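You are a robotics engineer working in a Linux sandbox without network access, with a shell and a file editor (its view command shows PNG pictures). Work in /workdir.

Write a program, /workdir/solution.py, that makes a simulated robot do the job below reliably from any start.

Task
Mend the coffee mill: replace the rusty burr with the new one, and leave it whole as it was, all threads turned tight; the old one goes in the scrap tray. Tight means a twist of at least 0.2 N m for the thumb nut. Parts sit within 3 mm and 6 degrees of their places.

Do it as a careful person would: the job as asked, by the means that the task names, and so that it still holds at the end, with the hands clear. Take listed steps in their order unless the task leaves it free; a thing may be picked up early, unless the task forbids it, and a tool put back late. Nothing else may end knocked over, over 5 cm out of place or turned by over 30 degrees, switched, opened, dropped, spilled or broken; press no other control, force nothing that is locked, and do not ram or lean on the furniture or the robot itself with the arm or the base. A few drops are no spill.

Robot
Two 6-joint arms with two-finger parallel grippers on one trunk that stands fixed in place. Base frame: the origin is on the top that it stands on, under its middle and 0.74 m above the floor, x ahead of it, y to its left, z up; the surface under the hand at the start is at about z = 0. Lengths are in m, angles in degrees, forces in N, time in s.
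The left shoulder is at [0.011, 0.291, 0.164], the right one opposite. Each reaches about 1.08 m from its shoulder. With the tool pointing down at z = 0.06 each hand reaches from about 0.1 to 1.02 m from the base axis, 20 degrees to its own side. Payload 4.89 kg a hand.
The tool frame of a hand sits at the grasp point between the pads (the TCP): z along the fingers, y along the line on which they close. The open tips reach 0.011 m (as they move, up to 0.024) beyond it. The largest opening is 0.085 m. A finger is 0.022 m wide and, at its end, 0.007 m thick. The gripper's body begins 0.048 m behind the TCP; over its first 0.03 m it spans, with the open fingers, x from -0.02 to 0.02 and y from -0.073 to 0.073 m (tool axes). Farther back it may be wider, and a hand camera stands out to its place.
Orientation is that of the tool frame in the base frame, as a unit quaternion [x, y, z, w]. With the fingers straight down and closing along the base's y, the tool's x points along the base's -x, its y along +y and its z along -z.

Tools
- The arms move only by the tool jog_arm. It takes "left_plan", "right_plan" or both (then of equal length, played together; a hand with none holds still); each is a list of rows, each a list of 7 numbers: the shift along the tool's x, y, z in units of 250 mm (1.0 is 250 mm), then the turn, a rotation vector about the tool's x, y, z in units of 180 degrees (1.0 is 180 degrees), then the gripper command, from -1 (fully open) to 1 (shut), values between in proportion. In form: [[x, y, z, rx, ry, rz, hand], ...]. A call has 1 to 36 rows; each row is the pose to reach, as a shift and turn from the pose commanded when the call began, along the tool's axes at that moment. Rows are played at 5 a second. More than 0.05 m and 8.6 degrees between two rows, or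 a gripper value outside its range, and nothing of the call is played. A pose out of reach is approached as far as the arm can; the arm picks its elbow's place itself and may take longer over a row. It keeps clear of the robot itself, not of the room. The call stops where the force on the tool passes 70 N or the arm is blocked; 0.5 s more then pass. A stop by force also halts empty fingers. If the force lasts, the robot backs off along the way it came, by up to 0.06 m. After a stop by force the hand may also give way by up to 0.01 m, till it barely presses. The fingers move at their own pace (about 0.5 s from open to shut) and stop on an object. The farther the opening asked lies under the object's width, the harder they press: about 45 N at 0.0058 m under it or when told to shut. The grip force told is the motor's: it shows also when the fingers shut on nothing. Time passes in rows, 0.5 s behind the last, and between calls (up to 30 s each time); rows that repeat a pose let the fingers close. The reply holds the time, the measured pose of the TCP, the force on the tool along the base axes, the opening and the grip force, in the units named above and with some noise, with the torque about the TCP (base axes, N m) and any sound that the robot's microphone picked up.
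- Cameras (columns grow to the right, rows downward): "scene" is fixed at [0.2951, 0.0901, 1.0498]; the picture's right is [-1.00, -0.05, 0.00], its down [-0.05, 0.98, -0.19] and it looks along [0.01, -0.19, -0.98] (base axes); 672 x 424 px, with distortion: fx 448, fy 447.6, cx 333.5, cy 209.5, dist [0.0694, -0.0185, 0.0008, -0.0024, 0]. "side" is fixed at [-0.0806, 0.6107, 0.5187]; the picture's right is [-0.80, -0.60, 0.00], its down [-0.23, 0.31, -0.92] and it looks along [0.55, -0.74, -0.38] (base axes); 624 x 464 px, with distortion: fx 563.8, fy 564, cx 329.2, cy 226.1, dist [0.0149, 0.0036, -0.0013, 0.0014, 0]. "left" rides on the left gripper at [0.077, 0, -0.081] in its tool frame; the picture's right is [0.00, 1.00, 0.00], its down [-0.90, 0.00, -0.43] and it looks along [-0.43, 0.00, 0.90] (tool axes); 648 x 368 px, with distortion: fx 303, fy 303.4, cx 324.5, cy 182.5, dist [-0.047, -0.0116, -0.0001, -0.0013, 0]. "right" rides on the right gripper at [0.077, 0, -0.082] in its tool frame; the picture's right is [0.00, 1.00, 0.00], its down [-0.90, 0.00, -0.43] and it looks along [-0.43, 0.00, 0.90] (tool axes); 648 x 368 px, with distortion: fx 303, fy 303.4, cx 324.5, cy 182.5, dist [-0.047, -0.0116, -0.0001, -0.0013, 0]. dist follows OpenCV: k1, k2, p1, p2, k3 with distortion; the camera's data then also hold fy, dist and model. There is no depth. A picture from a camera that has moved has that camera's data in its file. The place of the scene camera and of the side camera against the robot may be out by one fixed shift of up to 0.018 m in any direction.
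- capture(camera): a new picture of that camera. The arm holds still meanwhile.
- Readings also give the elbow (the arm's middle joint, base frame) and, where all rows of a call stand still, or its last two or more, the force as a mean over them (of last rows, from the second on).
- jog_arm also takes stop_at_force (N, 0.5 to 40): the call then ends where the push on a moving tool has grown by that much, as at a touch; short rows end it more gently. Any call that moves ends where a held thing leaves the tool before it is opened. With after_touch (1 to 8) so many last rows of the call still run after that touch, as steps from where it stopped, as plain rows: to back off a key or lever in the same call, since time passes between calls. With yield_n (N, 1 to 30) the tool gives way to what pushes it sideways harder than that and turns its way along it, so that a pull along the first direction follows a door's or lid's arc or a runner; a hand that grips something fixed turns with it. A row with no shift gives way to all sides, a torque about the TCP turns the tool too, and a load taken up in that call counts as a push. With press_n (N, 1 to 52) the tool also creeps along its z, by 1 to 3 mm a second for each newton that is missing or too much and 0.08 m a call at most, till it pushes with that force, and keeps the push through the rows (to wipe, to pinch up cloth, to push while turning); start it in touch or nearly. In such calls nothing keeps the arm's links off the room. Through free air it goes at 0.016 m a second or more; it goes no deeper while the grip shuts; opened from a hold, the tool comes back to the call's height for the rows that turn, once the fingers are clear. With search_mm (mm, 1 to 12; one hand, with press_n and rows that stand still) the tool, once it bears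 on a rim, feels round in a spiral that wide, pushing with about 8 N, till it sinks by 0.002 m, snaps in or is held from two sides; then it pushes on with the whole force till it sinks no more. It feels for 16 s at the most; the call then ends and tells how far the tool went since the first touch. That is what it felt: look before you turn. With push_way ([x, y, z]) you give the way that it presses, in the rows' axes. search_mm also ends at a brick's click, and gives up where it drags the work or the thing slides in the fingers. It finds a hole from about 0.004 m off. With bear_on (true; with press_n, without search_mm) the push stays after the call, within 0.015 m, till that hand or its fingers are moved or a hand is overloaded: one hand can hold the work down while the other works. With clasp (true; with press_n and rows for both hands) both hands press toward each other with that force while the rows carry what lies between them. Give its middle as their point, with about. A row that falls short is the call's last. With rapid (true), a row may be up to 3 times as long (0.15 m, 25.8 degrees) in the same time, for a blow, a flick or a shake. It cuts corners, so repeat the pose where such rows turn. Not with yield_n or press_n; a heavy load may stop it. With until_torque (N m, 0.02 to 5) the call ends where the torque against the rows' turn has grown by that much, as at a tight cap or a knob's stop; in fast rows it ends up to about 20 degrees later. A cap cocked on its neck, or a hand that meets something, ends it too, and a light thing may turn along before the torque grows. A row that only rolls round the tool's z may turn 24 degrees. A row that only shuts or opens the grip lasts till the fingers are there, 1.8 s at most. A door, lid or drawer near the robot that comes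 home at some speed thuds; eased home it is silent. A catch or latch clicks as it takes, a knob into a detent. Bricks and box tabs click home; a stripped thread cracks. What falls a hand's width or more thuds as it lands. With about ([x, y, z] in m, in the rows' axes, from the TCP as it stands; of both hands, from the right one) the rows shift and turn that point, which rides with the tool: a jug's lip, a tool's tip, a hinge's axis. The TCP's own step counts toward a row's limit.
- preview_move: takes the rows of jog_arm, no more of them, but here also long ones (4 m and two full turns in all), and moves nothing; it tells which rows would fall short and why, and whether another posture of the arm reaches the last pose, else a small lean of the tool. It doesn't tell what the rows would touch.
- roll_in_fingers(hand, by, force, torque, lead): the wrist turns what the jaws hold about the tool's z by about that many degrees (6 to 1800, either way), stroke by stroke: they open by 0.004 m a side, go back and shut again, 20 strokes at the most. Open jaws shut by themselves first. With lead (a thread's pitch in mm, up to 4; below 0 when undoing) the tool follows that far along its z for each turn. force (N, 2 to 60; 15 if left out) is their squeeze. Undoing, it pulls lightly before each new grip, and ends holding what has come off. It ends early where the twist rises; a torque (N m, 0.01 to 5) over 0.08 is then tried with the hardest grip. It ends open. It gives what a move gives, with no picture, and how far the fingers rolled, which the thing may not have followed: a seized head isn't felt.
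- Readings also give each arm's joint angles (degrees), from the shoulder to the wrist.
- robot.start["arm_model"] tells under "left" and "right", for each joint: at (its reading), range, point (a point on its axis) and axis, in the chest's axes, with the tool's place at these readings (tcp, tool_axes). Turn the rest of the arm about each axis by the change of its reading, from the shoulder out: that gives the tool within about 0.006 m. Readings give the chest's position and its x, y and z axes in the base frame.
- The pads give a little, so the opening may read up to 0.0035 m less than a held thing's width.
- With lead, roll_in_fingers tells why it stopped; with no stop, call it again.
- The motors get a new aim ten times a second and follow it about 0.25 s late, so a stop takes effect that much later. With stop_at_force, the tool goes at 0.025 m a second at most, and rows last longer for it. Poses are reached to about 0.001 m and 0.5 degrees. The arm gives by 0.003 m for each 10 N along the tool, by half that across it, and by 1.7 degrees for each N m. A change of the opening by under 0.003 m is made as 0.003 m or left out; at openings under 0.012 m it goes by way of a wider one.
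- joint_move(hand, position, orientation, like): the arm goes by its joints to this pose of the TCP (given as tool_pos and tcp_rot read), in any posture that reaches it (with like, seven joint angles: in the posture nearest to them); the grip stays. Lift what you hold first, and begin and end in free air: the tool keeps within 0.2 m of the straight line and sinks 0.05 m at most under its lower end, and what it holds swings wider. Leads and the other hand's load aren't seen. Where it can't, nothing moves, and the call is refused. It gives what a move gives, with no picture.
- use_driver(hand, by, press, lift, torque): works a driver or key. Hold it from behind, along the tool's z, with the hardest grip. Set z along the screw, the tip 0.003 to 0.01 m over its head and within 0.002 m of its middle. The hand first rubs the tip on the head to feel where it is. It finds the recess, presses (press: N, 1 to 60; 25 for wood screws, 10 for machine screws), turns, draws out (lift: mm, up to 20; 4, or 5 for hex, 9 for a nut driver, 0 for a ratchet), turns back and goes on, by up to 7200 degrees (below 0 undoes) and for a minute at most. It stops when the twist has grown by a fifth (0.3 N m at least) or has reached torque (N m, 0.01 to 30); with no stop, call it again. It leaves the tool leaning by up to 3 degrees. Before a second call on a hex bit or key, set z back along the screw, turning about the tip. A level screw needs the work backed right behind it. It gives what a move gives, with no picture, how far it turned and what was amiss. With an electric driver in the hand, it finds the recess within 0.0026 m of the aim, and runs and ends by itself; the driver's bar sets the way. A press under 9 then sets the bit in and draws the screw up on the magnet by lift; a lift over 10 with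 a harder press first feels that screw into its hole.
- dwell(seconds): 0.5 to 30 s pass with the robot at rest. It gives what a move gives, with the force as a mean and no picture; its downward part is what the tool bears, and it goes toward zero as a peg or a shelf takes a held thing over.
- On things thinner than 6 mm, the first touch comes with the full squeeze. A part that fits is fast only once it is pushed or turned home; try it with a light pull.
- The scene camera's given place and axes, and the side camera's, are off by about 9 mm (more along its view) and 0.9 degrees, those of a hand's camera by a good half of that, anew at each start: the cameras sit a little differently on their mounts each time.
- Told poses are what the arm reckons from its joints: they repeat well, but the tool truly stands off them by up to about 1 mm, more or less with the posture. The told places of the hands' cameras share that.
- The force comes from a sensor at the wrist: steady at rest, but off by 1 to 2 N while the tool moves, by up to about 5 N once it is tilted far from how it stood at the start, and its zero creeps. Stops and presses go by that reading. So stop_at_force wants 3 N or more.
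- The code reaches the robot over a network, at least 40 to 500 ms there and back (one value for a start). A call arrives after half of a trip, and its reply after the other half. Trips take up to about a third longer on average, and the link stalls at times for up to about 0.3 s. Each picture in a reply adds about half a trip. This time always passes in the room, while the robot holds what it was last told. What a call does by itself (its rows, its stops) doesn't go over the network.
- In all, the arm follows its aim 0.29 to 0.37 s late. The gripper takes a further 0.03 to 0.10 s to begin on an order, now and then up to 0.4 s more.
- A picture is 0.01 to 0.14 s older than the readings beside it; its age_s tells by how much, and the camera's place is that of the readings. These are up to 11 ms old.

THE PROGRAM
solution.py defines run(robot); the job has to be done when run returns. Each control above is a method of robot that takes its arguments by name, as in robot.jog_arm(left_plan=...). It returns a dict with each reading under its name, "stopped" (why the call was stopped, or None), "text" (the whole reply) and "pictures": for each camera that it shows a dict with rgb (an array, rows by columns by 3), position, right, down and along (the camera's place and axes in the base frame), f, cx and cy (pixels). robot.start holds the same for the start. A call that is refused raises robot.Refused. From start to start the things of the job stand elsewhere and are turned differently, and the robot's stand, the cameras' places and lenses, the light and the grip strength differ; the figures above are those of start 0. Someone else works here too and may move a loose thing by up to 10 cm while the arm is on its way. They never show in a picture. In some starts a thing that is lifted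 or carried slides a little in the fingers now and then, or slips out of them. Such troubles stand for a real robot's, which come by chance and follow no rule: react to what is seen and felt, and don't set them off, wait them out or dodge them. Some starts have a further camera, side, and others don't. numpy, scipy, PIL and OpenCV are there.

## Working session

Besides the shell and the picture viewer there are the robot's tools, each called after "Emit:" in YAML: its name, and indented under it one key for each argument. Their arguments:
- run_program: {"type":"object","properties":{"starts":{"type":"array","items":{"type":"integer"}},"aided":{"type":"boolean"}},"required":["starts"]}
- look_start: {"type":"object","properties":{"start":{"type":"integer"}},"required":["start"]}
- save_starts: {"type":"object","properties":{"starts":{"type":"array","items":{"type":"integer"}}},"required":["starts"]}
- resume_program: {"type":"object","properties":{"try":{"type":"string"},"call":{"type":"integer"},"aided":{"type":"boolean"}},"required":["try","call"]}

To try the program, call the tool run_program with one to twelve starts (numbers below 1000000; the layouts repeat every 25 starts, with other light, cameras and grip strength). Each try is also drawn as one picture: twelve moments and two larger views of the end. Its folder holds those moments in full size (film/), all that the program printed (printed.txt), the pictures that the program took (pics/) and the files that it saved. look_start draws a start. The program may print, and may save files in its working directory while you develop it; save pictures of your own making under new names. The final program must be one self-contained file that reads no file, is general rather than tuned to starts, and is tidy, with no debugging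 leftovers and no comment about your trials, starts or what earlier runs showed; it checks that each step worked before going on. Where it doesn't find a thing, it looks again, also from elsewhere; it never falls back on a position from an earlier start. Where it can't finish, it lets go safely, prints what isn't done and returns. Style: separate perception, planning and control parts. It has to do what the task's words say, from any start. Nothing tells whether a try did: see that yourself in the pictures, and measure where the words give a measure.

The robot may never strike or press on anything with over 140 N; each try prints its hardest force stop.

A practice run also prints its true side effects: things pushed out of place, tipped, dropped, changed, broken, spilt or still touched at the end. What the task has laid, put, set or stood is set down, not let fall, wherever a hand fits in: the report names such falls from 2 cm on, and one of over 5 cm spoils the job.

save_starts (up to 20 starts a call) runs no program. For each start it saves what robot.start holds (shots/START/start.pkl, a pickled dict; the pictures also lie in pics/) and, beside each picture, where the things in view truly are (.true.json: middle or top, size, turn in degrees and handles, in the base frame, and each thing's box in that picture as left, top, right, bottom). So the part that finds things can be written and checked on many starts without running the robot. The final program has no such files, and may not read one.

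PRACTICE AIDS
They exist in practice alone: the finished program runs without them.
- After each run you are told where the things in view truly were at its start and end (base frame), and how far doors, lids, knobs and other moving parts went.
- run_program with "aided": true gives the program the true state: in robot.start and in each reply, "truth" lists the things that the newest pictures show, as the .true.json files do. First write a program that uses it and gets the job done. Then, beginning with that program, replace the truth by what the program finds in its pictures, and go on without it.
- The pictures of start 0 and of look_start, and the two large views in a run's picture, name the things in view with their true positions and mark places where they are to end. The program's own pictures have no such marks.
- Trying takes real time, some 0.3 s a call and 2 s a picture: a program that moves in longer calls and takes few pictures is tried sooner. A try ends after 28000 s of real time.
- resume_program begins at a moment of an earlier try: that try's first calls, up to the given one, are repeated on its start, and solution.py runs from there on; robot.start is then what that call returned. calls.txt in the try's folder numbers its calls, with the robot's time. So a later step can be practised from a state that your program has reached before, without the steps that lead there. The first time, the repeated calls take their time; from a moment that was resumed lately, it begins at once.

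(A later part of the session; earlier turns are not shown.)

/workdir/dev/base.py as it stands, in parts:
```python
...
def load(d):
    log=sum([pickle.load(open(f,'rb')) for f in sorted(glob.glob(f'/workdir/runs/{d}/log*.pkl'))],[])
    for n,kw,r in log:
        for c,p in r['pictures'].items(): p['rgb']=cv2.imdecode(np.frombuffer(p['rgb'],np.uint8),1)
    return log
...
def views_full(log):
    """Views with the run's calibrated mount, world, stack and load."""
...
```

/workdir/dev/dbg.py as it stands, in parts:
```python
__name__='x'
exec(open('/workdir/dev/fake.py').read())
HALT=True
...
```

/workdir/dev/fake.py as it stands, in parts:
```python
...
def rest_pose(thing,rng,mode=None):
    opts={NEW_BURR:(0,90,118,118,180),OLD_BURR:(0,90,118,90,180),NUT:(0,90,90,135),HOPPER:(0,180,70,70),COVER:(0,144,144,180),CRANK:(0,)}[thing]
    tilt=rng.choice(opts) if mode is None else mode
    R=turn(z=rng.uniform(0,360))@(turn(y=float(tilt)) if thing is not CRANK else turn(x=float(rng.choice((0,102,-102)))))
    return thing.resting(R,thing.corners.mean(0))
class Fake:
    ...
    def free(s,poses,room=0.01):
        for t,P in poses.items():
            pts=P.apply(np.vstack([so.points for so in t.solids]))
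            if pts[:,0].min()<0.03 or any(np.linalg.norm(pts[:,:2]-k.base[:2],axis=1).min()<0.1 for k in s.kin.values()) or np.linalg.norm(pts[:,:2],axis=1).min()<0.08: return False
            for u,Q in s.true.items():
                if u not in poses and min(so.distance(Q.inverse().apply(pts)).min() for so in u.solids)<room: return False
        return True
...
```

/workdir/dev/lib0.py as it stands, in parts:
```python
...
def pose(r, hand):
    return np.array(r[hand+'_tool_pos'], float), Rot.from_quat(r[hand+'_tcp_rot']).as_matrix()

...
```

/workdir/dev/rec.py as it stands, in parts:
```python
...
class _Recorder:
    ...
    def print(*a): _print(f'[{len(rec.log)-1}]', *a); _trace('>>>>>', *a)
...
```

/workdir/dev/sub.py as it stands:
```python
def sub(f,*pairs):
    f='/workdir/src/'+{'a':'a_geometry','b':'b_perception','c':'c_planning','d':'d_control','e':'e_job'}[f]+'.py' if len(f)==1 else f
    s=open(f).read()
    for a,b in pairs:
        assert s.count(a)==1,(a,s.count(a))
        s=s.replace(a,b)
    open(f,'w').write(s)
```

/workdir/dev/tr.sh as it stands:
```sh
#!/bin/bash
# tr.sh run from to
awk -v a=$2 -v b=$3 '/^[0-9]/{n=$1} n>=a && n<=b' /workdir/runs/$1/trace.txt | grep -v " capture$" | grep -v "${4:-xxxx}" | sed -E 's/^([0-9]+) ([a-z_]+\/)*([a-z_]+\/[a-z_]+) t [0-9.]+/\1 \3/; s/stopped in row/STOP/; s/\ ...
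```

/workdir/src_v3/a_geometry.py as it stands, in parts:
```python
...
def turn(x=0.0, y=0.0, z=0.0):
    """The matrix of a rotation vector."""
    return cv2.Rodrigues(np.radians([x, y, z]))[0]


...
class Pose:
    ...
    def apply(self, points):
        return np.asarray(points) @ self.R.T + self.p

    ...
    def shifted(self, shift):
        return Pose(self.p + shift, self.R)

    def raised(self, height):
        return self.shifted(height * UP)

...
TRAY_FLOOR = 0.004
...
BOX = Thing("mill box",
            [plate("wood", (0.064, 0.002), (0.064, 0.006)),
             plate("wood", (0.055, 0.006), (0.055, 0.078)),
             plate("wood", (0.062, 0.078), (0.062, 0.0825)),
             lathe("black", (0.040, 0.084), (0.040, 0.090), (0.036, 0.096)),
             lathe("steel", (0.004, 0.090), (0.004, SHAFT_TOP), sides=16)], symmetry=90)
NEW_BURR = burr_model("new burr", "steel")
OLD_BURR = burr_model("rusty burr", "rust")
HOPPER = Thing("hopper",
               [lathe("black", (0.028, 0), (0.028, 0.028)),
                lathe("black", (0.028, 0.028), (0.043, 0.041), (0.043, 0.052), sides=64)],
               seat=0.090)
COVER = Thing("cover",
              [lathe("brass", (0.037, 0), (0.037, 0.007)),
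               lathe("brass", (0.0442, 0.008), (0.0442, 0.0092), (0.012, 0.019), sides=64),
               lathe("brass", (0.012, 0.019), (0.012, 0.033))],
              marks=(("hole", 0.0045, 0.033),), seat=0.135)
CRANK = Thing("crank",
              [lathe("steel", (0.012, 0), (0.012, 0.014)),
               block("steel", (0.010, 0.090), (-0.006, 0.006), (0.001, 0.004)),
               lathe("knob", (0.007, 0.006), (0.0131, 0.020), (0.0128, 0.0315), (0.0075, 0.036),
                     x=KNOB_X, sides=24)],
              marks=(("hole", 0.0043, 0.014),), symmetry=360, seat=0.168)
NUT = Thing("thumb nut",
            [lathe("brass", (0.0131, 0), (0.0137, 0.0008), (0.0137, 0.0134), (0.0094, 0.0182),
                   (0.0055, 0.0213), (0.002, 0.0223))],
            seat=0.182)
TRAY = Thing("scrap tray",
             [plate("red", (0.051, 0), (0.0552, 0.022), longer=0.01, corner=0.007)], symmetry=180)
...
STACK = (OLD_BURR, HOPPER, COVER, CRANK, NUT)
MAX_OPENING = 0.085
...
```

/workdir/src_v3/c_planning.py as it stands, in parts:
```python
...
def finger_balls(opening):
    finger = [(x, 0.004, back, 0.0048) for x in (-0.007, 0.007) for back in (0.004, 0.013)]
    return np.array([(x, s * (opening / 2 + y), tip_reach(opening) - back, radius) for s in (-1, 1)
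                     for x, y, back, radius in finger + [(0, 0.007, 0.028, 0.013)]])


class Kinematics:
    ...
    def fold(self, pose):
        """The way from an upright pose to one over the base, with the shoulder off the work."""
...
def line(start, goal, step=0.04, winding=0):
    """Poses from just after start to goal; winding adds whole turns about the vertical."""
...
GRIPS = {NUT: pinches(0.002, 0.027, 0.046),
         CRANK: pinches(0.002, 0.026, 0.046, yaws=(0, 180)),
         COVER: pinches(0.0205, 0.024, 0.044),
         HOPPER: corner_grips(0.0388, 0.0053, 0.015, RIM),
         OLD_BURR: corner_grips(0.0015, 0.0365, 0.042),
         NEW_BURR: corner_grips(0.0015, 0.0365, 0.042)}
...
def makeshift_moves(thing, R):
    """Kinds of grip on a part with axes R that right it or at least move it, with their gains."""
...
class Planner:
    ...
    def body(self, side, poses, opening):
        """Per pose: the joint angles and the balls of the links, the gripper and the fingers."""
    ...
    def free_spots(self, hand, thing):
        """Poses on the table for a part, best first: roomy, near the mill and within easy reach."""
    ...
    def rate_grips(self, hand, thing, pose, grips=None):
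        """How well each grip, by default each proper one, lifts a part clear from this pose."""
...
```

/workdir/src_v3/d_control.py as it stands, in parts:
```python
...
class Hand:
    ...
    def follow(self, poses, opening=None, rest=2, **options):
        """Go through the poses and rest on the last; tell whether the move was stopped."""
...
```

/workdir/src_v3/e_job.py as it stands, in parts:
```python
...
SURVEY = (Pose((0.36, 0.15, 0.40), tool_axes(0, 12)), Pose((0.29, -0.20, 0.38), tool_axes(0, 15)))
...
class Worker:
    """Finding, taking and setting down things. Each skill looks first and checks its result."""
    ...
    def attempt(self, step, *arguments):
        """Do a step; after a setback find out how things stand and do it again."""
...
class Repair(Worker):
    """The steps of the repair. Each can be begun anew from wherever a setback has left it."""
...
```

```bash
cd /workdir && sed -n 300,328p src/c_planning.py; cat dev/drop.py; cat dev/base.py; cat dev/sub.py; ls dev; dev/tr.sh 023_start324 367 410 "find \(coffee\|mill box\|scrap\|leaf\|new\|thumb\|hopper\|cover\|rusty\)\|look_round" | cut -c1-130 | head -40
```

```text
        off_table = np.sign(over_table(tips) + 0.0015)
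        if hand.load:
            points = np.array([(pose @ hand.hold).apply(hand.load.corners[::3]) for pose in poses])
            tips = np.concatenate([tips, np.insert(points, 3, 0.001, axis=-1)], axis=1)
        robot = self.robot_balls(hand)[None]
        rooms = [self.distance(links[:, 5:]).min(axis=1),
                 self.distance(gripper, touching).min(axis=1),
                 self.distance(tips, touching).min(axis=1) * (4 if touching else 1),
                 off_table if touching else over_table(tips),
                 over_table(moving),
                 apart(np.concatenate([moving, tips[:, ::5]], axis=1), robot) - 0.008,
                 apart(moving[:, 31:], links[:, :18]) - 0.008,
                 apart(gripper, links[:, 22:33]),
                 (self.far_limit() - moving[..., 0] - moving[..., 3]).min(axis=1)]
        room = np.nan_to_num(np.min(rooms, axis=0), nan=-1.0)
        return np.where(self.arms[hand.side].slack(joints) > 1.0, room, -1.0), joints

    def rate(self, hand, poses, opening, touching=(), lift=0.0):
        """How well each pose can be taken and left straight upward: 1 at best, 0 if not at all."""
        room, slack = np.full(len(poses), np.inf), np.full(len(poses), np.inf)
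        for height in np.linspace(0, lift, 1 + int(np.ceil(lift / 0.061))):
            there, joints = self.check(hand, [a.raised(height) for a in poses], opening, touching)
            room = np.minimum(room, there)
            slack = np.minimum(slack, self.arms[hand.side].slack(joints))
        return ramp(room, self.LEAST, 0.035) * ramp(slack, 0, 25)

    def choose(self, hand, poses, merits, opening):
        """The index of the best pose that has a clear way to it, and that way."""
        joints = self.arms[hand.side].solve([hand.pose, *poses])[0]

_DROPS = {}
def _plan_drops(robot):
    seed = int(abs(robot.start['left_tool_pos'][0]*1e4) + abs(robot.start['right_tool_pos'][1]*1e4) + robot.start['pictures']['left']['f']*10)
    rng = np.random.default_rng(seed); globals()['_RNG'] = rng
    for th in rng.choice(DROP_THINGS, DROP_COUNT, replace=False): _DROPS[th] = int(rng.integers(1, 3)) if th not in (NEW_BURR, OLD_BURR) else 1
_co = Worker.carry_over
def _carry_over(self, places, merits, lift=0.06):
    hand = self.hand; th = hand.load
    _DROPS[th] = _DROPS.get(th, 0) - 1
    if _DROPS[th] != 0: return _co(self, places, merits, lift)
    hovers = [place.raised(lift) @ hand.hold.inverse() for place in places]
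    i, path = self.planner.choose(hand, hovers, merits, hand.opening)
    k = int(_RNG.integers(1, max(2, len(path) - 1)))
    if gap(hand.pose @ hand.hold, self.world[BOX]) < 0.01 and _RNG.random() < 0.35:
        d = unit((path[-1].p - hand.pose.p) * [1, 1, 0]); hand.slide(hand.pose.shifted(d * _RNG.uniform(0.008, 0.05)))
    else: hand.follow(path[:k], rest=0)
    hand.follow(line(hand.pose, hand.pose @ Pose(R=turn(*_RNG.uniform(-9, 9, 2)))), rest=0)
    hand.load = None; hand.set_opening(min(hand.grip.opening + 0.02, 0.085)); hand.stand_still(); hand.load = th
    print('HARNESS drop', th.name, np.round(hand.pose.p, 3))
    hand.set_opening(0.0)
    hand.load = None; hand.dropped = th; raise Setback('harness')
Worker.carry_over = _carry_over
_run0 = run
def run(robot): _plan_drops(robot); _run0(robot)
DROP_THINGS, DROP_COUNT = [NUT, CRANK, COVER, HOPPER, OLD_BURR, NEW_BURR], 3
import pickle, json, glob, time, sys, os
_names=[n for n in ('a_geometry','b_perception','c_planning','d_control','e_job') if os.path.exists(f'/workdir/src/{n}.py')]
for _n in _names: exec(compile(open(f'/workdir/src/{_n}.py').read(),f'/workdir/src/{_n}.py','exec'))
if 'run' not in globals():
    def run(r): pass
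exec(open('/workdir/dev/rec.py').read())
np.set_printoptions(linewidth=200,suppress=True,precision=4)
def load(d):
    log=sum([pickle.load(open(f,'rb')) for f in sorted(glob.glob(f'/workdir/runs/{d}/log*.pkl'))],[])
    for n,kw,r in log:
        for c,p in r['pictures'].items(): p['rgb']=cv2.imdecode(np.frombuffer(p['rgb'],np.uint8),1)
    return log
def toolpose(r,side='left'): return Pose(r[side+'_tool_pos'],Rotation.from_quat(r[side+'_tcp_rot']).as_matrix())
def views_of(log,side='left'):
    st=log[0][2]; told=toolpose(st,side).inverse()@camera_pose(st['pictures'][side]); out=[]; W={}
    for i,(n,kw,r) in enumerate(log):
        if side+'_gripper_width' in r: op=float(np.clip(r[side+'_gripper_width'],0,0.085))
        W={**W,**TRUTH(r)}
        if side in r['pictures']:
            p=r['pictures'][side]; v=View(p,camera_pose(p)@told.inverse(),told,op); v.truth=W; v.now=TRUTH(r); v.call=i; out.append(v)
    return out
def overlay(v,poses,scene={},s=3,crop=True,pad=15,fingers=False,size=None):
    im=v.picture['rgb']; P=[];C=[]
    for t in poses:
        o=Outline(v,t,{**scene,**poses})
        if len(o.points):
            px,n=o.trace(poses[t]); e,_,sure=o.match(poses[t],1.5); P.append(px); C.append(sure*(np.linalg.norm(e-px,axis=1)<1.3))
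    if fingers:
        for so in v.fingers.solids:
            px=v.project(v.tool.apply(so.outline(v.mount.p)[0])); P.append(px); C.append(np.zeros(len(px)))
    P=np.vstack(P) if P else np.zeros((0,2)); C=np.concatenate(C) if C else []
    lo=np.array([0,0]); hi=np.array(im.shape[1::-1])
    if crop and len(P): lo=np.maximum(P.min(0)-pad,0).astype(int); hi=np.minimum(P.max(0)+pad,hi).astype(int)
    if size: s=size/max(hi-lo)
    im=cv2.resize(im[lo[1]:hi[1],lo[0]:hi[0]],None,fx=s,fy=s,interpolation=cv2.INTER_CUBIC)
    for p,c in zip(P,C): cv2.circle(im,tuple(np.round(((p-lo+0.5)*s-0.5)*16).astype(int).tolist()),18,(0,255,0) if c>0.5 else (255,0,255),-1,cv2.LINE_AA,4)
    return im[::-1,::-1].copy()
def sheet(ims,c=3,f='/tmp/m.png',labels=None):
    w=max(i.shape[1] for i in ims);h=max(i.shape[0] for i in ims); W=np.zeros((h*((len(ims)+c-1)//c),w*c,3),np.uint8)
    for k,i in enumerate(ims):
        W[k//c*h:k//c*h+i.shape[0],k%c*w:k%c*w+i.shape[1]]=i
        if labels: cv2.putText(W,str(labels[k]),(k%c*w+3,k//c*h+14),0,0.5,(0,255,255),1,cv2.LINE_AA)
    cv2.imwrite(f,W[...,::-1])
def regress(samples,reach=3):
    """samples: (view, poses, scene). Prints radius/height corrections per ring."""
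    from collections import defaultdict
    G=defaultdict(list)
    for v,poses,scene in samples:
        for t in poses:
            o=Outline(v,t,{**scene,**poses})
            if not len(o.points): continue
            px,n=o.trace(poses[t]); e,_,sure=o.match(poses[t],reach); r=((e-px)*n).sum(1)
            for p,tg,q,nn,rr,su in zip(o.points,o.tangents,px,n,r,sure):
                if su<0.9: continue
                c=np.array([KNOB_X,0,0]) if t is CRANK and p[0]>0.06 and p[2]>0.0051 else np.zeros(3)
                d=(p-c)*[1,1,0]
                if abs(tg[2])<1e-6:
                    rad=np.cross(tg,UP); rad*=np.sign(rad@d); key=(t.name,'ring',round(float(p[2]),4),round(float(rad@d),4),bool(c.any()))
                else: rad=unit(d); key=(t.name,'side',round(float(p[2])/0.006)*0.006,round(float(np.linalg.norm(d)),3),bool(c.any()))
                J=[((v.project(poses[t].apply(p+1e-3*a))-q)*nn).sum() for a in (rad,UP,np.array([1.,0,0])*c.any())]
                G[key].append(J+[rr])
    for k in sorted(G):
        A=np.array(G[k])
        if len(A)<25: continue
        w=np.ones(len(A))
        for _ in range(10):
            x=np.linalg.solve(A[:,:3].T*w@A[:,:3]+0.3*np.eye(3),A[:,:3].T@(w*A[:,3])); r=A[:,3]-A[:,:3]@x; w=1/(1+(r/0.6)**2)
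        print(k,len(A),'dr,dz,dx mm',np.round(x,2),'mad px %.2f'%np.median(np.abs(r)))
def fileview(f,opening=0.085,start=15):
    p=json.load(open(f[:-4]+'.json')); p['rgb']=cv2.imread(f)[...,::-1].copy(); side='left' if 'left' in f else 'right'
    st=pickle.load(open(f'/workdir/shots/{start}/start.pkl','rb')); told=toolpose(st,side).inverse()@camera_pose(st['pictures'][side])
    return View(p,camera_pose(p)@told.inverse(),told,opening)
def start_truth(s): return TRUTH({'truth':sum([json.load(open(x))['things'] for x in glob.glob(f'/workdir/shots/{s}/pics/*.true.json')],[])})
BYNAME={t.name:t for t in (BOX,NEW_BURR,OLD_BURR,HOPPER,COVER,CRANK,NUT,TRAY,LEAFLET)}
def views_full(log):
    """Views with the run's calibrated mount, world, stack and load."""
    vs=views_of(log); mounts=[r['mount'] for n,k,r in log if 'mount' in r]; M=Pose(*mounts[-1]); W={};S=[]
    for v in vs:
        r=log[v.call][2]; v.mount=M
        if 'world' in r: W={BYNAME[n]:Pose(*p) for n,p in r['world'].items() if n in BYNAME}; S=[BYNAME[n] for n in r['stack']]
        v.world=W; v.stack=S; v.load={BYNAME[n]:Pose(*p) for n,p in r.get('load',{}).items()}; v.chain='/'.join(r.get('chain',[]))
    return {v.call:v for v in vs}
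def sub(f,*pairs):
    f='/workdir/src/'+{'a':'a_geometry','b':'b_perception','c':'c_planning','d':'d_control','e':'e_job'}[f]+'.py' if len(f)==1 else f
    s=open(f).read()
    for a,b in pairs:
        assert s.count(a)==1,(a,s.count(a))
        s=s.replace(a,b)
    open(f,'w').write(s)
base.py
build.sh
dbg.py
drop.py
e1.py
e2.py
e3.py
e4.py
e5.py
e6.py
e7.py
ev.py
fake.py
fc.py
lib0.py
lib1.py
mkfallen.py
mont.py
nutoff.py
p1.py
p2.py
p3.py
p4.py
rec.py
rv.py
sub.py
tk.py
tp.py
tp2.py
tr.sh
tri.py
367 pick/set_opening l [0.2603, 0.108, 0.0362] F [0.6, -0.6, 0.0] Tz -0.02 w 0.0269 g 44.1
368 take_up/slide l [0.2528, 0.1011, 0.0943] F [0.6, -0.9, -0.6] Tz 0.02 w 0.0 g 35.7 STOP 4 (left hand): the held thing left the 
>>>>> Trying again: the crank slipped from the fingers.
369 take_stock/set_opening l [0.2528, 0.1012, 0.0942] F [0.7, -1.0, -0.6] Tz 0.03 w 0.0465 g 0.1
  fallen crank True u0.81 [0.3528, 0.1148, 0.0171] y37.1 t164.3
376 reach_round/go_to_best l [0.2796, 0.0646, 0.086] F [0.0, 2.0, 1.4] Tz 0.12 w 0.0403 g 0.0
377 reach_round/go_to_best l [0.2578, 0.0546, 0.0688] F [-0.8, -0.9, 0.1] Tz -0.14 w 0.0403 g 0.0
378 reach_round/slide l [0.2578, 0.0547, 0.0688] F [-1.1, -1.3, 0.2] Tz -0.16 w 0.0403 g 0.1
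379 reach_round/slide l [0.2643, 0.0981, 0.0286] F [-1.4, -1.8, 2.3] Tz -0.17 w 0.0403 g 0.3
380 pick/set_opening l [0.2644, 0.0981, 0.0282] F [-0.9, -0.9, 2.8] Tz -0.17 w 0.0269 g 44.3
381 take_up/slide l [0.261, 0.0772, 0.0786] F [-0.4, -1.3, -1.3] Tz -0.08 w 0.0269 g 43.9
382 carry_over/go_to_best l [0.3656, 0.2027, 0.0894] F [0.0, 1.2, -1.6] Tz 0.08 w 0.0269 g 43.8
  load crank u0.66 slip [1.0, -0.6, 1.9] [0.2, -1.8, -0.5] [0.442, 0.1502, 0.0762] y134.8 t98.2
384 lower_to/slide l [0.3662, 0.2019, 0.0597] F [0.2, 1.9, -1.4] Tz 0.06 w 0.0269 g 43.4
385 lower_to/slide l [0.3662, 0.2014, 0.0313] F [0.2, 1.9, -0.8] Tz 0.07 w 0.0269 g 43.6 STOP 9 
386 let_go/set_opening l [0.3664, 0.2014, 0.0318] F [1.2, 1.7, 1.5] Tz 0.03 w 0.04 g 0.1
387 leave/slide l [0.3726, 0.2321, 0.0833] F [-0.2, 2.0, -0.2] Tz 0.08 w 0.04 g 0.0
  fallen crank True u0.72 [0.4455, 0.1547, 0.0131] y138.7 t74.2
394 reach_round/go_to_best l [0.3468, 0.1811, 0.0888] F [1.6, -1.1, -1.3] Tz 0.05 w 0.04 g 0.1
395 reach_round/slide l [0.3477, 0.1812, 0.0875] F [0.6, -1.8, -0.3] Tz 0.06 w 0.04 g 0.1
396 reach_round/slide l [0.3641, 0.1929, 0.0316] F [0.3, -0.2, -0.7] Tz -0.01 w 0.04 g 0.1
397 pick/set_opening l [0.3638, 0.1936, 0.0315] F [0.9, -0.9, -0.1] Tz 0.02 w 0.0269 g 44.2
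398 take_up/slide l [0.3552, 0.1875, 0.0894] F [0.1, -0.7, -1.8] Tz 0.01 w 0.0269 g 44.5
399 carry_over/go_to_best l [0.3592, 0.2038, 0.0988] F [-1.2, 3.5, 0.8] Tz 0.41 w 0.0269 g 44.2
  load crank u0.94 slip [-1.1, 0.1, 0.3] [-0.1, -0.0, -0.1] [0.3506, 0.1203, 0.0619] y90.0 t9.9
401 lower_to/slide l [0.3593, 0.2039, 0.0689] F [-2.0, 3.9, 1.4] Tz 0.46 w 0.0269 g 43.7
402 lower_to/slide l [0.3594, 0.2038, 0.0383] F [-1.8, 2.9, 2.8] Tz 0.34 w 0.0269 g 43.7 STOP 9 
403 let_go/set_opening l [0.3594, 0.2037, 0.0383] F [-1.9, 3.3, 1.6] Tz 0.39 w 0.0403 g 0.1
404 leave/slide l [0.4016, 0.2031, 0.0803] F [-1.4, 3.7, 0.8] Tz 0.43 w 0.0403 g 0.1
```

```bash
cd /workdir && cat > /tmp/u1.py <<'E'
exec(open('/workdir/dev/base.py').read())
log=load('023_start324'); V=views_full(log)
class R: start=log[0][2]
def setup(call):
    v=V[call]; w=Worker(R); w.world.update(v.world); w.stack[:]=v.stack
    w.hand.reading=w.idle_hand.reading=next(r for n,k,r in log[call::-1] if 'left_tool_pos' in r)
    w.hand.pose=w.hand.measured; w.idle_hand.pose=w.idle_hand.measured
    return w
if __name__=='__main__':
  for call in (178,195,225,272,317,375):
    w=setup(call); pose=w.world[CRANK]
    print(call,pose.p,'bar heading %.0f'%np.degrees(np.arctan2(pose.R[1,0],pose.R[0,0])),'R2',pose.R[2])
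    for k,kind in enumerate(makeshift_moves(CRANK,pose.R)):
        gains,grips=zip(*kind); m=w.planner.rate_grips(w.hand,CRANK,pose,grips)
        for i in np.argsort(gains)[::-1][:8]:
            if gains[i]<=0.0101 and grips[i].rest.tilt>150: continue
            g=grips[i]; T=pose@g.tool; fb=T.apply(finger_balls(g.opening)[:,:3])[:,2]-finger_balls(g.opening)[:,3]
            j,l,gr,t=w.planner.body('left',[T],g.opening)
            print('  ',k,'gain %.3f merit %.2f'%(gains[i],m[i]),'up',np.round(np.degrees(np.arcsin(T.R[2]))),'then',np.round(np.degrees(np.arcsin((g.rest@g.tool).R[2]))),'rest %.0f'%g.rest.tilt,'z %.4f'%T.p[2],'finger low %.4f'%fb.min(),'gripper low %.3f'%(gr[0,:,2]-gr[0,:,3]).min())
E
python3 /tmp/u1.py
```

```text
178 [0.3453 0.1874 0.0167] bar heading -94 R2 [ 0.258  -0.0431 -0.9652]
   0 gain 0.092 merit 0.00 up [ 50. -15. -36.] then [-25.  -0. -65.] rest 100 z 0.0256 finger low -0.0015 gripper low 0.015
   0 gain 0.078 merit 0.00 up [ 59. -15. -27.] then [-15.  -0. -75.] rest 100 z 0.0228 finger low -0.0024 gripper low 0.008
   0 gain 0.075 merit 0.00 up [ 55.  15. -31.] then [-25.  -0. -65.] rest 100 z 0.0243 finger low -0.0019 gripper low 0.011
   0 gain 0.064 merit 0.00 up [ 46. -13. -41.] then [-23.  20. -59.] rest 100 z 0.0269 finger low -0.0004 gripper low 0.019
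   0 gain 0.059 merit 0.00 up [-27.  13. -60.] then [ 41. -20. -42.] rest 100 z 0.0322 finger low 0.0030 gripper low 0.031
   0 gain 0.058 merit 0.00 up [ 36. -13. -51.] then [-32.  20. -51.] rest 100 z 0.0296 finger low 0.0011 gripper low 0.025
   0 gain 0.055 merit 0.00 up [ 55. -13. -32.] then [-14.  20. -66.] rest 100 z 0.0242 finger low -0.0014 gripper low 0.013
   0 gain 0.055 merit 0.00 up [ 63.  15. -22.] then [-15.  -0. -75.] rest 100 z 0.0213 finger low -0.0026 gripper low 0.004
195 [0.351  0.0914 0.0168] bar heading -111 R2 [ 0.2699 -0.0425 -0.962 ]
   0 gain 0.089 merit 0.00 up [ 50. -16. -36.] then [-25.  -0. -65.] rest 100 z 0.0267 finger low -0.0006 gripper low 0.015
   0 gain 0.075 merit 0.00 up [ 59. -16. -26.] then [-15.  -0. -75.] rest 100 z 0.0239 finger low -0.0015 gripper low 0.008
   0 gain 0.072 merit 0.00 up [ 54.  16. -31.] then [-25.  -0. -65.] rest 100 z 0.0254 finger low -0.0010 gripper low 0.012
   0 gain 0.063 merit 0.00 up [ 45. -14. -41.] then [-23.  20. -59.] rest 100 z 0.0281 finger low 0.0005 gripper low 0.020
   0 gain 0.058 merit 0.00 up [-26.  14. -60.] then [ 41. -20. -42.] rest 100 z 0.0333 finger low 0.0039 gripper low 0.031
   0 gain 0.057 merit 0.00 up [ 36. -14. -51.] then [-32.  20. -51.] rest 100 z 0.0308 finger low 0.0020 gripper low 0.026
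   0 gain 0.054 merit 0.00 up [ 55. -14. -32.] then [-14.  20. -66.] rest 100 z 0.0254 finger low -0.0004 gripper low 0.014
   0 gain 0.053 merit 0.00 up [ 63.  16. -22.] then [-15.  -0. -75.] rest 100 z 0.0225 finger low -0.0017 gripper low 0.005
225 [0.3212 0.1202 0.0167] bar heading -154 R2 [ 0.2618 -0.0563 -0.9635]
   0 gain 0.093 merit 0.33 up [ 49. -15. -37.] then [-25.  -0. -65.] rest 100 z 0.0262 finger low -0.0011 gripper low 0.016
   0 gain 0.080 merit 0.00 up [ 58. -15. -27.] then [-15.  -0. -75.] rest 100 z 0.0234 finger low -0.0020 gripper low 0.009
   0 gain 0.071 merit 0.00 up [ 55.  15. -30.] then [-25.  -0. -65.] rest 100 z 0.0245 finger low -0.0016 gripper low 0.011
   0 gain 0.066 merit 0.00 up [ 45. -13. -42.] then [-23.  20. -59.] rest 100 z 0.0275 finger low 0.0001 gripper low 0.020
   0 gain 0.060 merit 0.00 up [-26.  13. -61.] then [ 41. -20. -42.] rest 100 z 0.0327 finger low 0.0035 gripper low 0.032
   0 gain 0.059 merit 0.72 up [ 35. -13. -51.] then [-32.  20. -51.] rest 100 z 0.0302 finger low 0.0016 gripper low 0.026
   0 gain 0.057 merit 0.00 up [ 54. -13. -32.] then [-14.  20. -66.] rest 100 z 0.0249 finger low -0.0009 gripper low 0.014
   0 gain 0.051 merit 0.00 up [ 64.  15. -21.] then [-15.  -0. -75.] rest 100 z 0.0215 finger low -0.0024 gripper low 0.004
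272 [0.3826 0.1784 0.0167] bar heading -160 R2 [ 0.2582  0.0099 -0.966 ]
   0 gain 0.085 merit 0.00 up [ 52.  15. -34.] then [-25.  -0. -65.] rest 100 z 0.0252 finger low -0.0016 gripper low 0.014
   0 gain 0.081 merit 0.00 up [ 53. -15. -33.] then [-25.  -0. -65.] rest 100 z 0.0249 finger low -0.0017 gripper low 0.013
   0 gain 0.069 merit 0.00 up [ 61.  15. -25.] then [-15.  -0. -75.] rest 100 z 0.0223 finger low -0.0024 gripper low 0.006
   0 gain 0.064 merit 0.00 up [ 62. -15. -24.] then [-15.  -0. -75.] rest 100 z 0.0220 finger low -0.0025 gripper low 0.006
   0 gain 0.059 merit 0.00 up [ 47.  14. -39.] then [-23. -20. -59.] rest 100 z 0.0265 finger low -0.0007 gripper low 0.018
   0 gain 0.056 merit 0.41 up [ 48. -14. -38.] then [-23.  20. -59.] rest 100 z 0.0262 finger low -0.0010 gripper low 0.017
   0 gain 0.055 merit 0.00 up [ 38.  14. -49.] then [-32. -20. -51.] rest 100 z 0.0293 finger low 0.0007 gripper low 0.024
   0 gain 0.054 merit 0.00 up [-28. -14. -58.] then [ 41.  20. -42.] rest 100 z 0.0319 finger low 0.0026 gripper low 0.030
317 [0.349  0.0906 0.0168] bar heading -120 R2 [ 0.2703 -0.0535 -0.9613]
   0 gain 0.091 merit 0.00 up [ 49. -16. -37.] then [-25.  -0. -65.] rest 100 z 0.0270 finger low -0.0005 gripper low 0.016
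   0 gain 0.078 merit 0.00 up [ 58. -16. -27.] then [-15.  -0. -75.] rest 100 z 0.0242 finger low -0.0014 gripper low 0.009
   0 gain 0.070 merit 0.00 up [ 55.  16. -31.] then [-25.  -0. -65.] rest 100 z 0.0253 finger low -0.0009 gripper low 0.012
   0 gain 0.064 merit 0.00 up [ 45. -14. -42.] then [-23.  20. -59.] rest 100 z 0.0283 finger low 0.0007 gripper low 0.021
   0 gain 0.059 merit 0.18 up [-26.  14. -60.] then [ 41. -20. -42.] rest 100 z 0.0335 finger low 0.0041 gripper low 0.032
   0 gain 0.057 merit 0.31 up [ 35. -14. -51.] then [-32.  20. -51.] rest 100 z 0.0310 finger low 0.0022 gripper low 0.027
   0 gain 0.056 merit 0.00 up [ 54. -14. -32.] then [-14.  20. -66.] rest 100 z 0.0257 finger low -0.0002 gripper low 0.014
   0 gain 0.050 merit 0.00 up [ 63.  16. -21.] then [-15.  -0. -75.] rest 100 z 0.0224 finger low -0.0017 gripper low 0.004
375 [0.3528 0.1148 0.0171] bar heading -179 R2 [ 0.2578 -0.0832 -0.9626]
   0 gain 0.100 merit 0.00 up [ 48. -15. -38.] then [-25.  -0. -65.] rest 100 z 0.0266 finger low -0.0009 gripper low 0.017
   0 gain 0.088 merit 0.00 up [ 57. -15. -29.] then [-15.  -0. -75.] rest 100 z 0.0239 finger low -0.0018 gripper low 0.010
   0 gain 0.071 merit 0.32 up [ 44. -12. -44.] then [-23.  20. -59.] rest 100 z 0.0279 finger low 0.0005 gripper low 0.022
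   0 gain 0.067 merit 0.00 up [ 57.  15. -29.] then [-25.  -0. -65.] rest 100 z 0.0241 finger low -0.0016 gripper low 0.010
   0 gain 0.065 merit 0.62 up [-25.  12. -62.] then [ 41. -20. -42.] rest 100 z 0.0329 finger low 0.0040 gripper low 0.033
   0 gain 0.063 merit 0.00 up [ 53. -12. -34.] then [-14.  20. -66.] rest 100 z 0.0253 finger low -0.0005 gripper low 0.015
   0 gain 0.060 merit 0.76 up [ 34. -12. -53.] then [-32.  20. -51.] rest 100 z 0.0305 finger low 0.0020 gripper low 0.028
   0 gain 0.055 merit 0.54 up [-34.  12. -53.] then [ 32. -20. -51.] rest 100 z 0.0305 finger low 0.0020 gripper low 0.026
```

```bash
cd /workdir && cat dev/fake.py; nproc; cat dev/nutoff.py
```

```text
"""Offline stand-in for the robot: kinematics, crude contacts, true-state perception."""
exec(open('/workdir/dev/base.py').read())
import traceback
run=_run
_blank=np.zeros((368,648,3),np.float32)
def _vinit(self,picture,tool,mount,opening):
    self.picture,self.tool,self.mount,self.load,self.fingers,self.colour=picture,tool,mount,{},finger_model(opening),_blank
View.__init__=_vinit
def visible(views,thing,share=0.3):
    T=F.true
    if thing not in T: return False
    pts=T[thing].apply(thing.corners[::3])
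    comp=F.company(thing)
    return any(v.sees(pts,{**{t:p for t,p in T.items() if t not in comp and t is not TRAY},**v.load},0).mean()>share for v in views)
def _find(self,views,thing,least=0.45):
    comp=self.company(thing); lead=comp[0]
    if lead not in F.true or F.true[lead].tilt>5: return False
    if not any(visible(views,t,0.3 if least<0.6 else 0.5) for t in comp if t not in (OLD_BURR,NEW_BURR) or t is lead): return False
    e=F.rng.normal(0,0.0005,3)*[1,1,0]
    for t in comp:
        if t in F.true: self.world[t]=level(F.true[t]).shifted(e)
    return True
def _fallen(self,views,thing,least):
    if sum(visible([v],thing,0.5) for v in views)<2: return False
    self.world[thing]=F.true[thing]; return True
def _onshaft(self,views,thing):
    if thing in F.stack: self.stack.append(thing); self.world[thing]=F.true[thing]; return True
    return False
Observer.find=_find; Observer.find_fallen=_fallen; Observer.find_on_shaft=_onshaft
Observer.sight_mill=lambda s,v: F.true[BOX] if gap(F.true[BOX],s.world[BOX])<0.02 else None
Observer.calibrate=lambda s,v,si: v[0].mount
Observer.find_load=lambda s,v: F.hold
_rr=Worker.grip_pose
def _gp(self,thing,grip): F.aim=(thing,grip); return _rr(self,thing,grip)
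Worker.grip_pose=_gp
def rest_pose(thing,rng,mode=None):
    opts={NEW_BURR:(0,90,118,118,180),OLD_BURR:(0,90,118,90,180),NUT:(0,90,90,135),HOPPER:(0,180,70,70),COVER:(0,144,144,180),CRANK:(0,)}[thing]
    tilt=rng.choice(opts) if mode is None else mode
    R=turn(z=rng.uniform(0,360))@(turn(y=float(tilt)) if thing is not CRANK else turn(x=float(rng.choice((0,102,-102)))))
    return thing.resting(R,thing.corners.mean(0))
class Fake:
    class Refused(Exception): pass
    def __init__(s,no,seed,pmove,pdrop):
        s.start=pickle.load(open(f'/workdir/shots/{no}/start.pkl','rb')); s.rng=np.random.default_rng(seed); s.pmove,s.pdrop=pmove,pdrop
        T=start_truth(no); s.true={t:standing(*T[t].p[:2],T[t].yaw) for t in (BOX,NEW_BURR,TRAY,LEAFLET)}
        for t in STACK: s.true[t]=s.true[BOX].raised(t.seat)
        s.stack=list(STACK); s.pose={k:toolpose(s.start,k) for k in ('left','right')}; s.w=0.085; s.held=s.hold=None; s.aim=None
        s.kin={k:Kinematics(s.start,k) for k in s.pose}; s.mount=s.pose['left'].inverse()@camera_pose(s.start['pictures']['left'])
        s.calls=s.rows=s.pics=0; s.drag=1; s.twist=0; s.events=[]; s.threaded=True; s.least=(1,'')
    def company(s,t): return [BOX,*s.stack] if t is BOX or t in s.stack else [t]
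    def free(s,poses,room=0.01):
        for t,P in poses.items():
            pts=P.apply(np.vstack([so.points for so in t.solids]))
            if pts[:,0].min()<0.03 or any(np.linalg.norm(pts[:,:2]-k.base[:2],axis=1).min()<0.1 for k in s.kin.values()) or np.linalg.norm(pts[:,:2],axis=1).min()<0.08: return False
            for u,Q in s.true.items():
                if u not in poses and min(so.distance(Q.inverse().apply(pts)).min() for so in u.solids)<room: return False
        return True
    def capture(s,camera):
        s.pics+=1
        if s.aim and s.rng.random()<s.pmove:
            t=s.aim[0] if not s.held else s.rng.choice([BOX,TRAY])
            if t in s.true and s.pose['left'].p[2]-(s.true[t].p[2] if not s.held else 0.17)>0.06 and s.true[t].tilt<1 and not (t is OLD_BURR and t not in s.stack):
                for _ in range(20):
                    a=s.rng.uniform(0,6.28); d=s.rng.uniform(0.04,0.1)
                    P=moved({u:s.true[u] for u in s.company(t)},d*np.cos(a),d*np.sin(a),0,s.rng.uniform(-25,25))
                    if s.free(P,0.015): s.true.update(P); s.events.append(f'move {s.company(t)[0].name} {np.round(P[t].p[:2],2)}'); break
        c=s.pose[camera]@s.mount
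        return {'pictures':{camera:dict(s.start['pictures'][camera],position=c.p,right=c.R[:,0],down=c.R[:,1],along=c.R[:,2])}}
    def support(s,P):
        t=s.held
        if gap(P,s.true[BOX])<0.004 and P.tilt<6: return t.seat+(THREAD_LENGTH if t is NUT else 0)
        return TRAY_FLOOR if gap(P,s.true[TRAY])<0.05 else 0.
    def jog_arm(s,left_plan=None,right_plan=None,**o):
        side='left' if left_plan else 'right'; plan=np.array(left_plan or right_plan); P0=s.pose[side]; stopped=None; s.calls+=1
        assert 1<=len(plan)<=36
        prev=Pose()
        for r in plan:
            st=Pose(r[:3]*0.25,turn(*(r[3:6]*180))); d=prev.inverse()@st; rv=rotation_vector(d.R); prev=st
            if np.linalg.norm(d.p)>0.05 or np.linalg.norm(rv)>(24 if np.linalg.norm(rv[:2])<0.01 else 8.6): raise s.Refused(f'row too long {d.p} {rv}')
        path=[]
        for r in plan:
            s.rows+=1; old=s.pose[side]; P=P0@Pose(r[:3]*0.25,turn(*(r[3:6]*180)))
            if side=='left':
                ask=(1-r[6])/2*0.085
                if s.held and ask>s.w+0.0005:
                    t=s.held; Q=old@s.hold
                    if not (t is NUT and s.threaded):
                        low=Q.apply(t.corners)[:,2].min()-s.support(Q)
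                        if low>0.004: s.events.append(f'!!LETFALL {t.name} {low:.3f}')
                        if Q.tilt<TILTS[t][0]+8: Q=standing(*Q.p[:2],Q.yaw,s.support(level(Q)))
                        s.true[t]=Q
                        if gap(Q,s.true[BOX])<0.004 and t not in s.stack: s.stack.append(t)
                    s.held=None; s.twist=0
                if not s.held:
                    w0=s.w; s.w=ask
                    if s.aim and s.aim[0] in s.true:
                        t,g=s.aim; Q=s.true[t]; want=P@g.tool.inverse()
                        if ask<g.width-1e-4<w0 and np.linalg.norm(want.p-Q.p)<0.005:
                            s.held,s.hold,s.w=t,P.inverse()@Q,g.width
                            if not (t is NUT and s.threaded):
                                del s.true[t]
                                if t in s.stack: s.stack.remove(t)
                if s.aim and s.aim[1] in KNOB_GRIPS and ask<0.028: s.true.update(moved({CRANK:s.true[CRANK]},0,0,0,-rotation_vector(old.R.T@P.R)[2]))
                if s.held is NUT and not s.threaded and 'until_torque' in o and gap(old@s.hold,s.true[BOX])<0.003:
                    s.threaded=True; s.stack.append(NUT); s.true[NUT]=s.true[BOX].raised(NUT.seat+THREAD_LENGTH)
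                if s.held is NUT and s.threaded:
                    a=-rotation_vector(old.R.T@P.R)[2]; z=s.true[NUT].p[2]+a/360*THREAD_PITCH
                    if z<NUT.seat:
                        if s.true[NUT].p[2]>NUT.seat+1e-6: s.true.update(moved({CRANK:s.true[CRANK]},0,0,0,-s.rng.uniform(3,7)*s.drag)); s.drag=0.1
                        z=NUT.seat; s.twist+=0.08
                        if 'until_torque' in o: stopped='torque'
                    s.true[NUT]=s.true[BOX].raised(min(z,NUT.seat+THREAD_LENGTH+1e-4))
                    if 'stop_at_force' in o and P.p[2]>P0.p[2]+0.002:
                        if s.true[NUT].p[2]>NUT.seat+THREAD_LENGTH: s.threaded=False; s.hold=P0.inverse()@s.true.pop(NUT); s.stack.remove(NUT)
                        else: stopped='force'; P=old
                elif s.held:
                    Q=P@s.hold; low=Q.apply(s.held.corners)[:,2].min()-s.support(Q)
                    if low<-0.0005:
                        if 'stop_at_force' not in o and low<-0.003: s.events.append(f'!!RAM {s.held.name} {low:.3f}')
                        if P.p[2]<old.p[2]-1e-5: P=P.raised(-low); stopped='force'
                    elif low>0.01 and np.linalg.norm(P.p-old.p)>0.003 and s.rng.random()<s.pdrop:
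                        t=s.held; s.held=None; s.w=0; stopped='left'
                        if gap(Q,s.true[BOX])<0.003 and Q.p[2]<SHAFT_TOP+0.01:
                            s.true[t]=Pose(s.true[BOX].p+UP*(t.seat+(THREAD_LENGTH+1e-4)*(t is NUT)),turn(z=Q.yaw)); s.stack.append(t); s.threaded|=t is NUT
                        else:
                            for k in range(300):
                                R=rest_pose(t,s.rng).shifted(np.r_[Q.p[:2]+s.rng.normal(0,0.02+k*0.001,2),0])
                                if s.free({t:R},0.002): break
                            s.true[t]=R
                        s.events.append(f'drop {t.name} {np.round(s.true[t].p,2)} t{s.true[t].tilt:.0f}')
            s.pose[side]=P; path.append(P)
            if stopped: break
        if side=='left':
            J,links=s.kin[side].solve(path)
            if s.kin[side].slack(J).min()<-0.5: s.events.append('!!LIMIT '+where())
            pl=s.job.planner; keep=pl.world; pl.world=s.true
            _,links,gr,tips=pl.body(side,path,s.w); ign=s.company(s.aim[0])+[s.aim[0]] if s.aim else []
            if s.held: ign=ign+[BOX,*s.stack,TRAY]
            d=min(pl.distance(links[:,5:]).min(),pl.distance(gr,ign).min(),pl.distance(tips,ign+[TRAY]*(OLD_BURR in ign)).min()+0.002,(gr[...,2]-gr[...,3]).min()); pl.world=keep
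            if d<s.least[0]: s.least=(round(float(d),4),where())
        r={'stopped':stopped,'text':'','time':0}
        for k,P in s.pose.items():
            r.update({k+'_tool_pos':P.p+s.rng.normal(0,0.0003,3),k+'_tcp_rot':Rotation.from_matrix(P.R).as_quat(),k+'_gripper_width':s.w if k=='left' else 0.085,k+'_wrist_force':[0,0,0],k+'_ft_torque':[0,0,s.twist],k+'_joint angles':s.kin[k].solve([P])[0][0]})
        return r
def where(): return '/'.join(f.name for f in traceback.extract_stack() if 'e_job' in f.filename and f.name not in('attempt','run'))
_ri=Worker.__init__
def _init(self,robot): _ri(self,robot); robot.job=self
Worker.__init__=_init
_at=Worker.attempt
def _attempt(self,*a):
    try: return _at(self,*a)
    except Trouble as e:
        F.failure=e; F.where='/'.join(f.name for f in traceback.extract_tb(e.__traceback__) if 'src' in f.filename)
        if HALT: raise SystemError
        raise
Worker.attempt=_attempt
HALT=False
def trial(no,seed=0,pmove=0,pdrop=0,quiet=False):
    global F,print
    F=Fake(no,seed,pmove,pdrop); F.failure=None; t=time.time()
    print=lambda *a: F.events.append(' '.join(a).replace('Trying again: ','~')[:70])
    try: run(F)
    except SystemError: pass
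    finally: print=_print
    ok=F.failure is None and F.stack==[NEW_BURR,HOPPER,COVER,CRANK,NUT]
    bad=not ok or any('!!' in e for e in F.events) or F.least[0]<0.001
    if bad or not quiet:
        print(no,seed,'OK' if ok else f'FAIL {F.failure} @{getattr(F,"where","")}','calls',F.calls,'pics',F.pics,'rows',F.rows,f'{time.time()-t:.0f}s','least',F.least, [e for e in F.events if bad or not e.startswith(('~','The mill'))][-8:],flush=True)
    return ok
if __name__=='__main__':
    a=sys.argv[1:]; nos=eval(a[0]); res=[trial(n,sd+100*n,float(a[2]) if len(a)>2 else 0,float(a[3]) if len(a)>3 else 0,len(a)>4) for sd in eval(a[1] if len(a)>1 else '[0]') for n in nos]
    print(sum(res),'of',len(res))
2

_ONCE = [1]
_sn = Repair.start_nut
def _start_nut(self):
    if not _ONCE: return _sn(self)
    hand = self.hand
    self.bring_over_shaft(NUT); _ONCE.pop()
    first = self.home(NUT).raised(THREAD_LENGTH)
    hand.slide(hand.pose.shifted(first.p - (hand.pose @ hand.hold).p + 0.006 * hand.pose.R[:, 0]), 0.003, force=4)
    print('HARNESS nut off')
    self.let_go(first.raised(-THREAD_PITCH)); self.stack.append(NUT)
Repair.start_nut = _start_nut
```

```bash
cd /workdir && cat > /tmp/u2.py <<'E'
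exec(open('/tmp/u1.py').read().split("if __name__")[0])
for c in (178,375,393): print(c,V[c].world[CRANK].R[2],V[c].world[CRANK].p)
E
python3 /tmp/u2.py; grep -h "fallen" runs/*/trace.txt | grep True | sed -E 's/.*fallen ([a-z ]+) True.* t([0-9]+)\.[0-9].*/\1 \2/' | awk '{t=int(($NF+2)/5)*5; $NF=""; print $0, t}' | sort | uniq -c | awk '{printf "%s; ", $0}' | tr -s ' '; echo; grep -n "RESTS\|def find_fallen" -A0 src/b_perception.py; sed -n '/def find_fallen/,/^    def [a-z_]*(/p' src/b_perception.py
```

```text
178 [ 0.258  -0.0431 -0.9652] [0.3453 0.1874 0.0167]
375 [ 0.2578 -0.0832 -0.9626] [0.3528 0.1148 0.0171]
393 [-0.0701 -0.9598  0.2717] [0.4455 0.1547 0.0131]
 12 cover 0; 16 cover 145; 1 cover 160; 3 cover 180; 2 cover 20; 8 crank 0; 1 crank 100; 2 crank 105; 1 crank 110; 1 crank 15; 15 crank 165; 4 crank 70; 3 crank 75; 1 crank 80; 4 crank 85; 1 crank 90; 1 crank 95; 8 hopper 0; 1 hopper 105; 1 hopper 140; 2 hopper 180; 6 hopper 70; 11 new burr 0; 1 new burr 110; 1 new burr 135; 1 new burr 140; 1 new burr 35; 1 new burr 65; 1 new burr 70; 3 new burr 75; 1 new burr 80; 2 new burr 90; 2 rusty burr 0; 1 rusty burr 105; 8 rusty burr 120; 1 rusty burr 35; 1 rusty burr 50; 1 rusty burr 95; 24 thumb nut 0; 3 thumb nut 110; 1 thumb nut 145; 3 thumb nut 150; 1 thumb nut 155; 5 thumb nut 45; 1 thumb nut 70; 1 thumb nut 85; 3 thumb nut 90; 3 thumb nut 95; 
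477:    def find_fallen(self, views, thing, least):
    def find_fallen(self, views, thing, least):
        """Look for a part that may lie any way up; tell whether two views agree on it."""
        scene, fits = {**self.around(views, [thing, TRAY]), ROBOT_FEET: Pose()}, []
        for place in self.likely_places(views, thing, scene):
            fits.append(fit_fallen(views, thing, scene, place))
            if fits[-1].confirmed() > self.SURE:
                break
        if not any(fit.confirmed() > least for fit in fits):
            return False
        pose = max(fits, key=Fit.confirmed).poses[thing]
        self.world[thing] = level(pose) if pose.tilt < 8 else pose
        return True

    def find_on_shaft(self, views, thing):
```

```bash
cd /workdir && python3 - <<'E'
exec(open('dev/sub.py').read())
sub('/workdir/dev/fake.py',
("""    R=turn(z=rng.uniform(0,360))@(turn(y=float(tilt)) if thing is not CRANK else turn(x=float(rng.choice((0,102,-102)))))
""","""    R=turn(y=float(tilt))
    if thing is CRANK:
        tilt=rng.choice((0,74,102,165)) if mode is None else mode
        R=turn(y=-15.)@turn(x=180+rng.uniform(-4,4)) if tilt==165 else turn(x=float(tilt*rng.choice((-1,1))))
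    R=turn(z=rng.uniform(0,360))@R
"""))
E
cat > dev/recov.py <<'E'
"""recov.py THING mode layouts seeds: a part lies in a given way; count the picks until it is in a proper grip."""
__name__='x'; exec(open('/workdir/dev/fake.py').read())
import copy
def case(no,seed,thing,mode):
    global F,print
    F=Fake(no,seed+100*no,0,0); F.failure=None; rng=F.rng
    w=Repair(F); order=[NEW_BURR,HOPPER,COVER,CRANK,NUT]
    for t in STACK: del F.true[t]
    F.stack=order[:order.index(thing)] if thing is not OLD_BURR else []
    if thing is not OLD_BURR: F.true[OLD_BURR]=F.true[TRAY].raised(TRAY_FLOOR); del F.true[NEW_BURR]
    for t in F.stack: F.true[t]=F.true[BOX].raised(t.seat)
    F.threaded=False
    w.world.update(F.true); w.stack[:]=F.stack
    w.hand.follow(line(w.hand.pose,SURVEY[0]),MAX_OPENING); w.idle_hand.follow(w.planner.arms['right'].fold(w.idle_hand.pose))
    for t in order[:0:-1]:
        if t not in F.stack: w.world[t]=F.true[t]=w.planner.free_spots(w.hand,t)[0]
    far=F.true.pop(thing,F.true[TRAY]).p; w.world.pop(thing,None)
    at=F.true[BOX].p+(far-F.true[BOX].p)*rng.uniform(0,1)
    for k in range(300):
        R=rest_pose(thing,rng,mode).shifted(np.r_[at[:2]+rng.normal(0,0.04+k*0.001,2),0])
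        if F.free({thing:R},0.002): break
    w.world[thing]=F.true[thing]=R
    picks=[]; op=w.pick
    def pick(t,grips,m=None): op(t,grips,m); g=w.hand.grip; picks.append('P' if g in GRIPS[thing] else 'n' if t is not thing else 's' if abs(g.rest.tilt-(w.hand.pose@w.hand.hold).tilt)<8 else 'R')
    w.pick=pick; t0=time.time()
    print=lambda *a: picks.append('~')
    try: w.attempt(w.scrap_old_burr) if thing is OLD_BURR else w.attempt(w.bring_over_shaft,thing); ok=''
    except Trouble as e: ok=f'FAIL[{no},{seed}:{e}]'
    finally: print=_print
    return ''.join(picks)+ok+''.join(e for e in F.events if '!!' in e)+(f'(least {F.least})' if F.least[0]<0.001 else '')
if len(sys.argv)>1:
    thing=eval(sys.argv[1]); t0=time.time()
    for mode in eval(sys.argv[2]):
        print(thing.name,mode,' '.join(case(no,sd,thing,mode) for sd in eval(sys.argv[4]) for no in eval(sys.argv[3])),f'{time.time()-t0:.0f}s',flush=True)
E
export OMP_NUM_THREADS=1 OPENBLAS_NUM_THREADS=1; (timeout 560 python3 dev/recov.py CRANK "[165]" "range(12)" "[0]" &  timeout 560 python3 dev/recov.py CRANK "[74]" "range(12)" "[0]"; wait)
```

```text
crank 74 RP RP RP RP sRP RP RP RP RP RP RP RP 46s
crank 165 ssRRP RRP sRRP FAIL[3,0:no grip reaches the crank] ssssssssFAIL[4,0:the crank cannot be brought into a proper grip] RRP RRP ssssssssFAIL[7,0:the crank cannot be brought into a proper grip] ssssssssFAIL[8,0:the crank cannot be brought into a proper grip] ssssssssFAIL[9,0:the crank cannot be brought into a proper grip] sRRP ssssssssFAIL[11,0:the crank cannot be brought into a proper grip] 190s
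```

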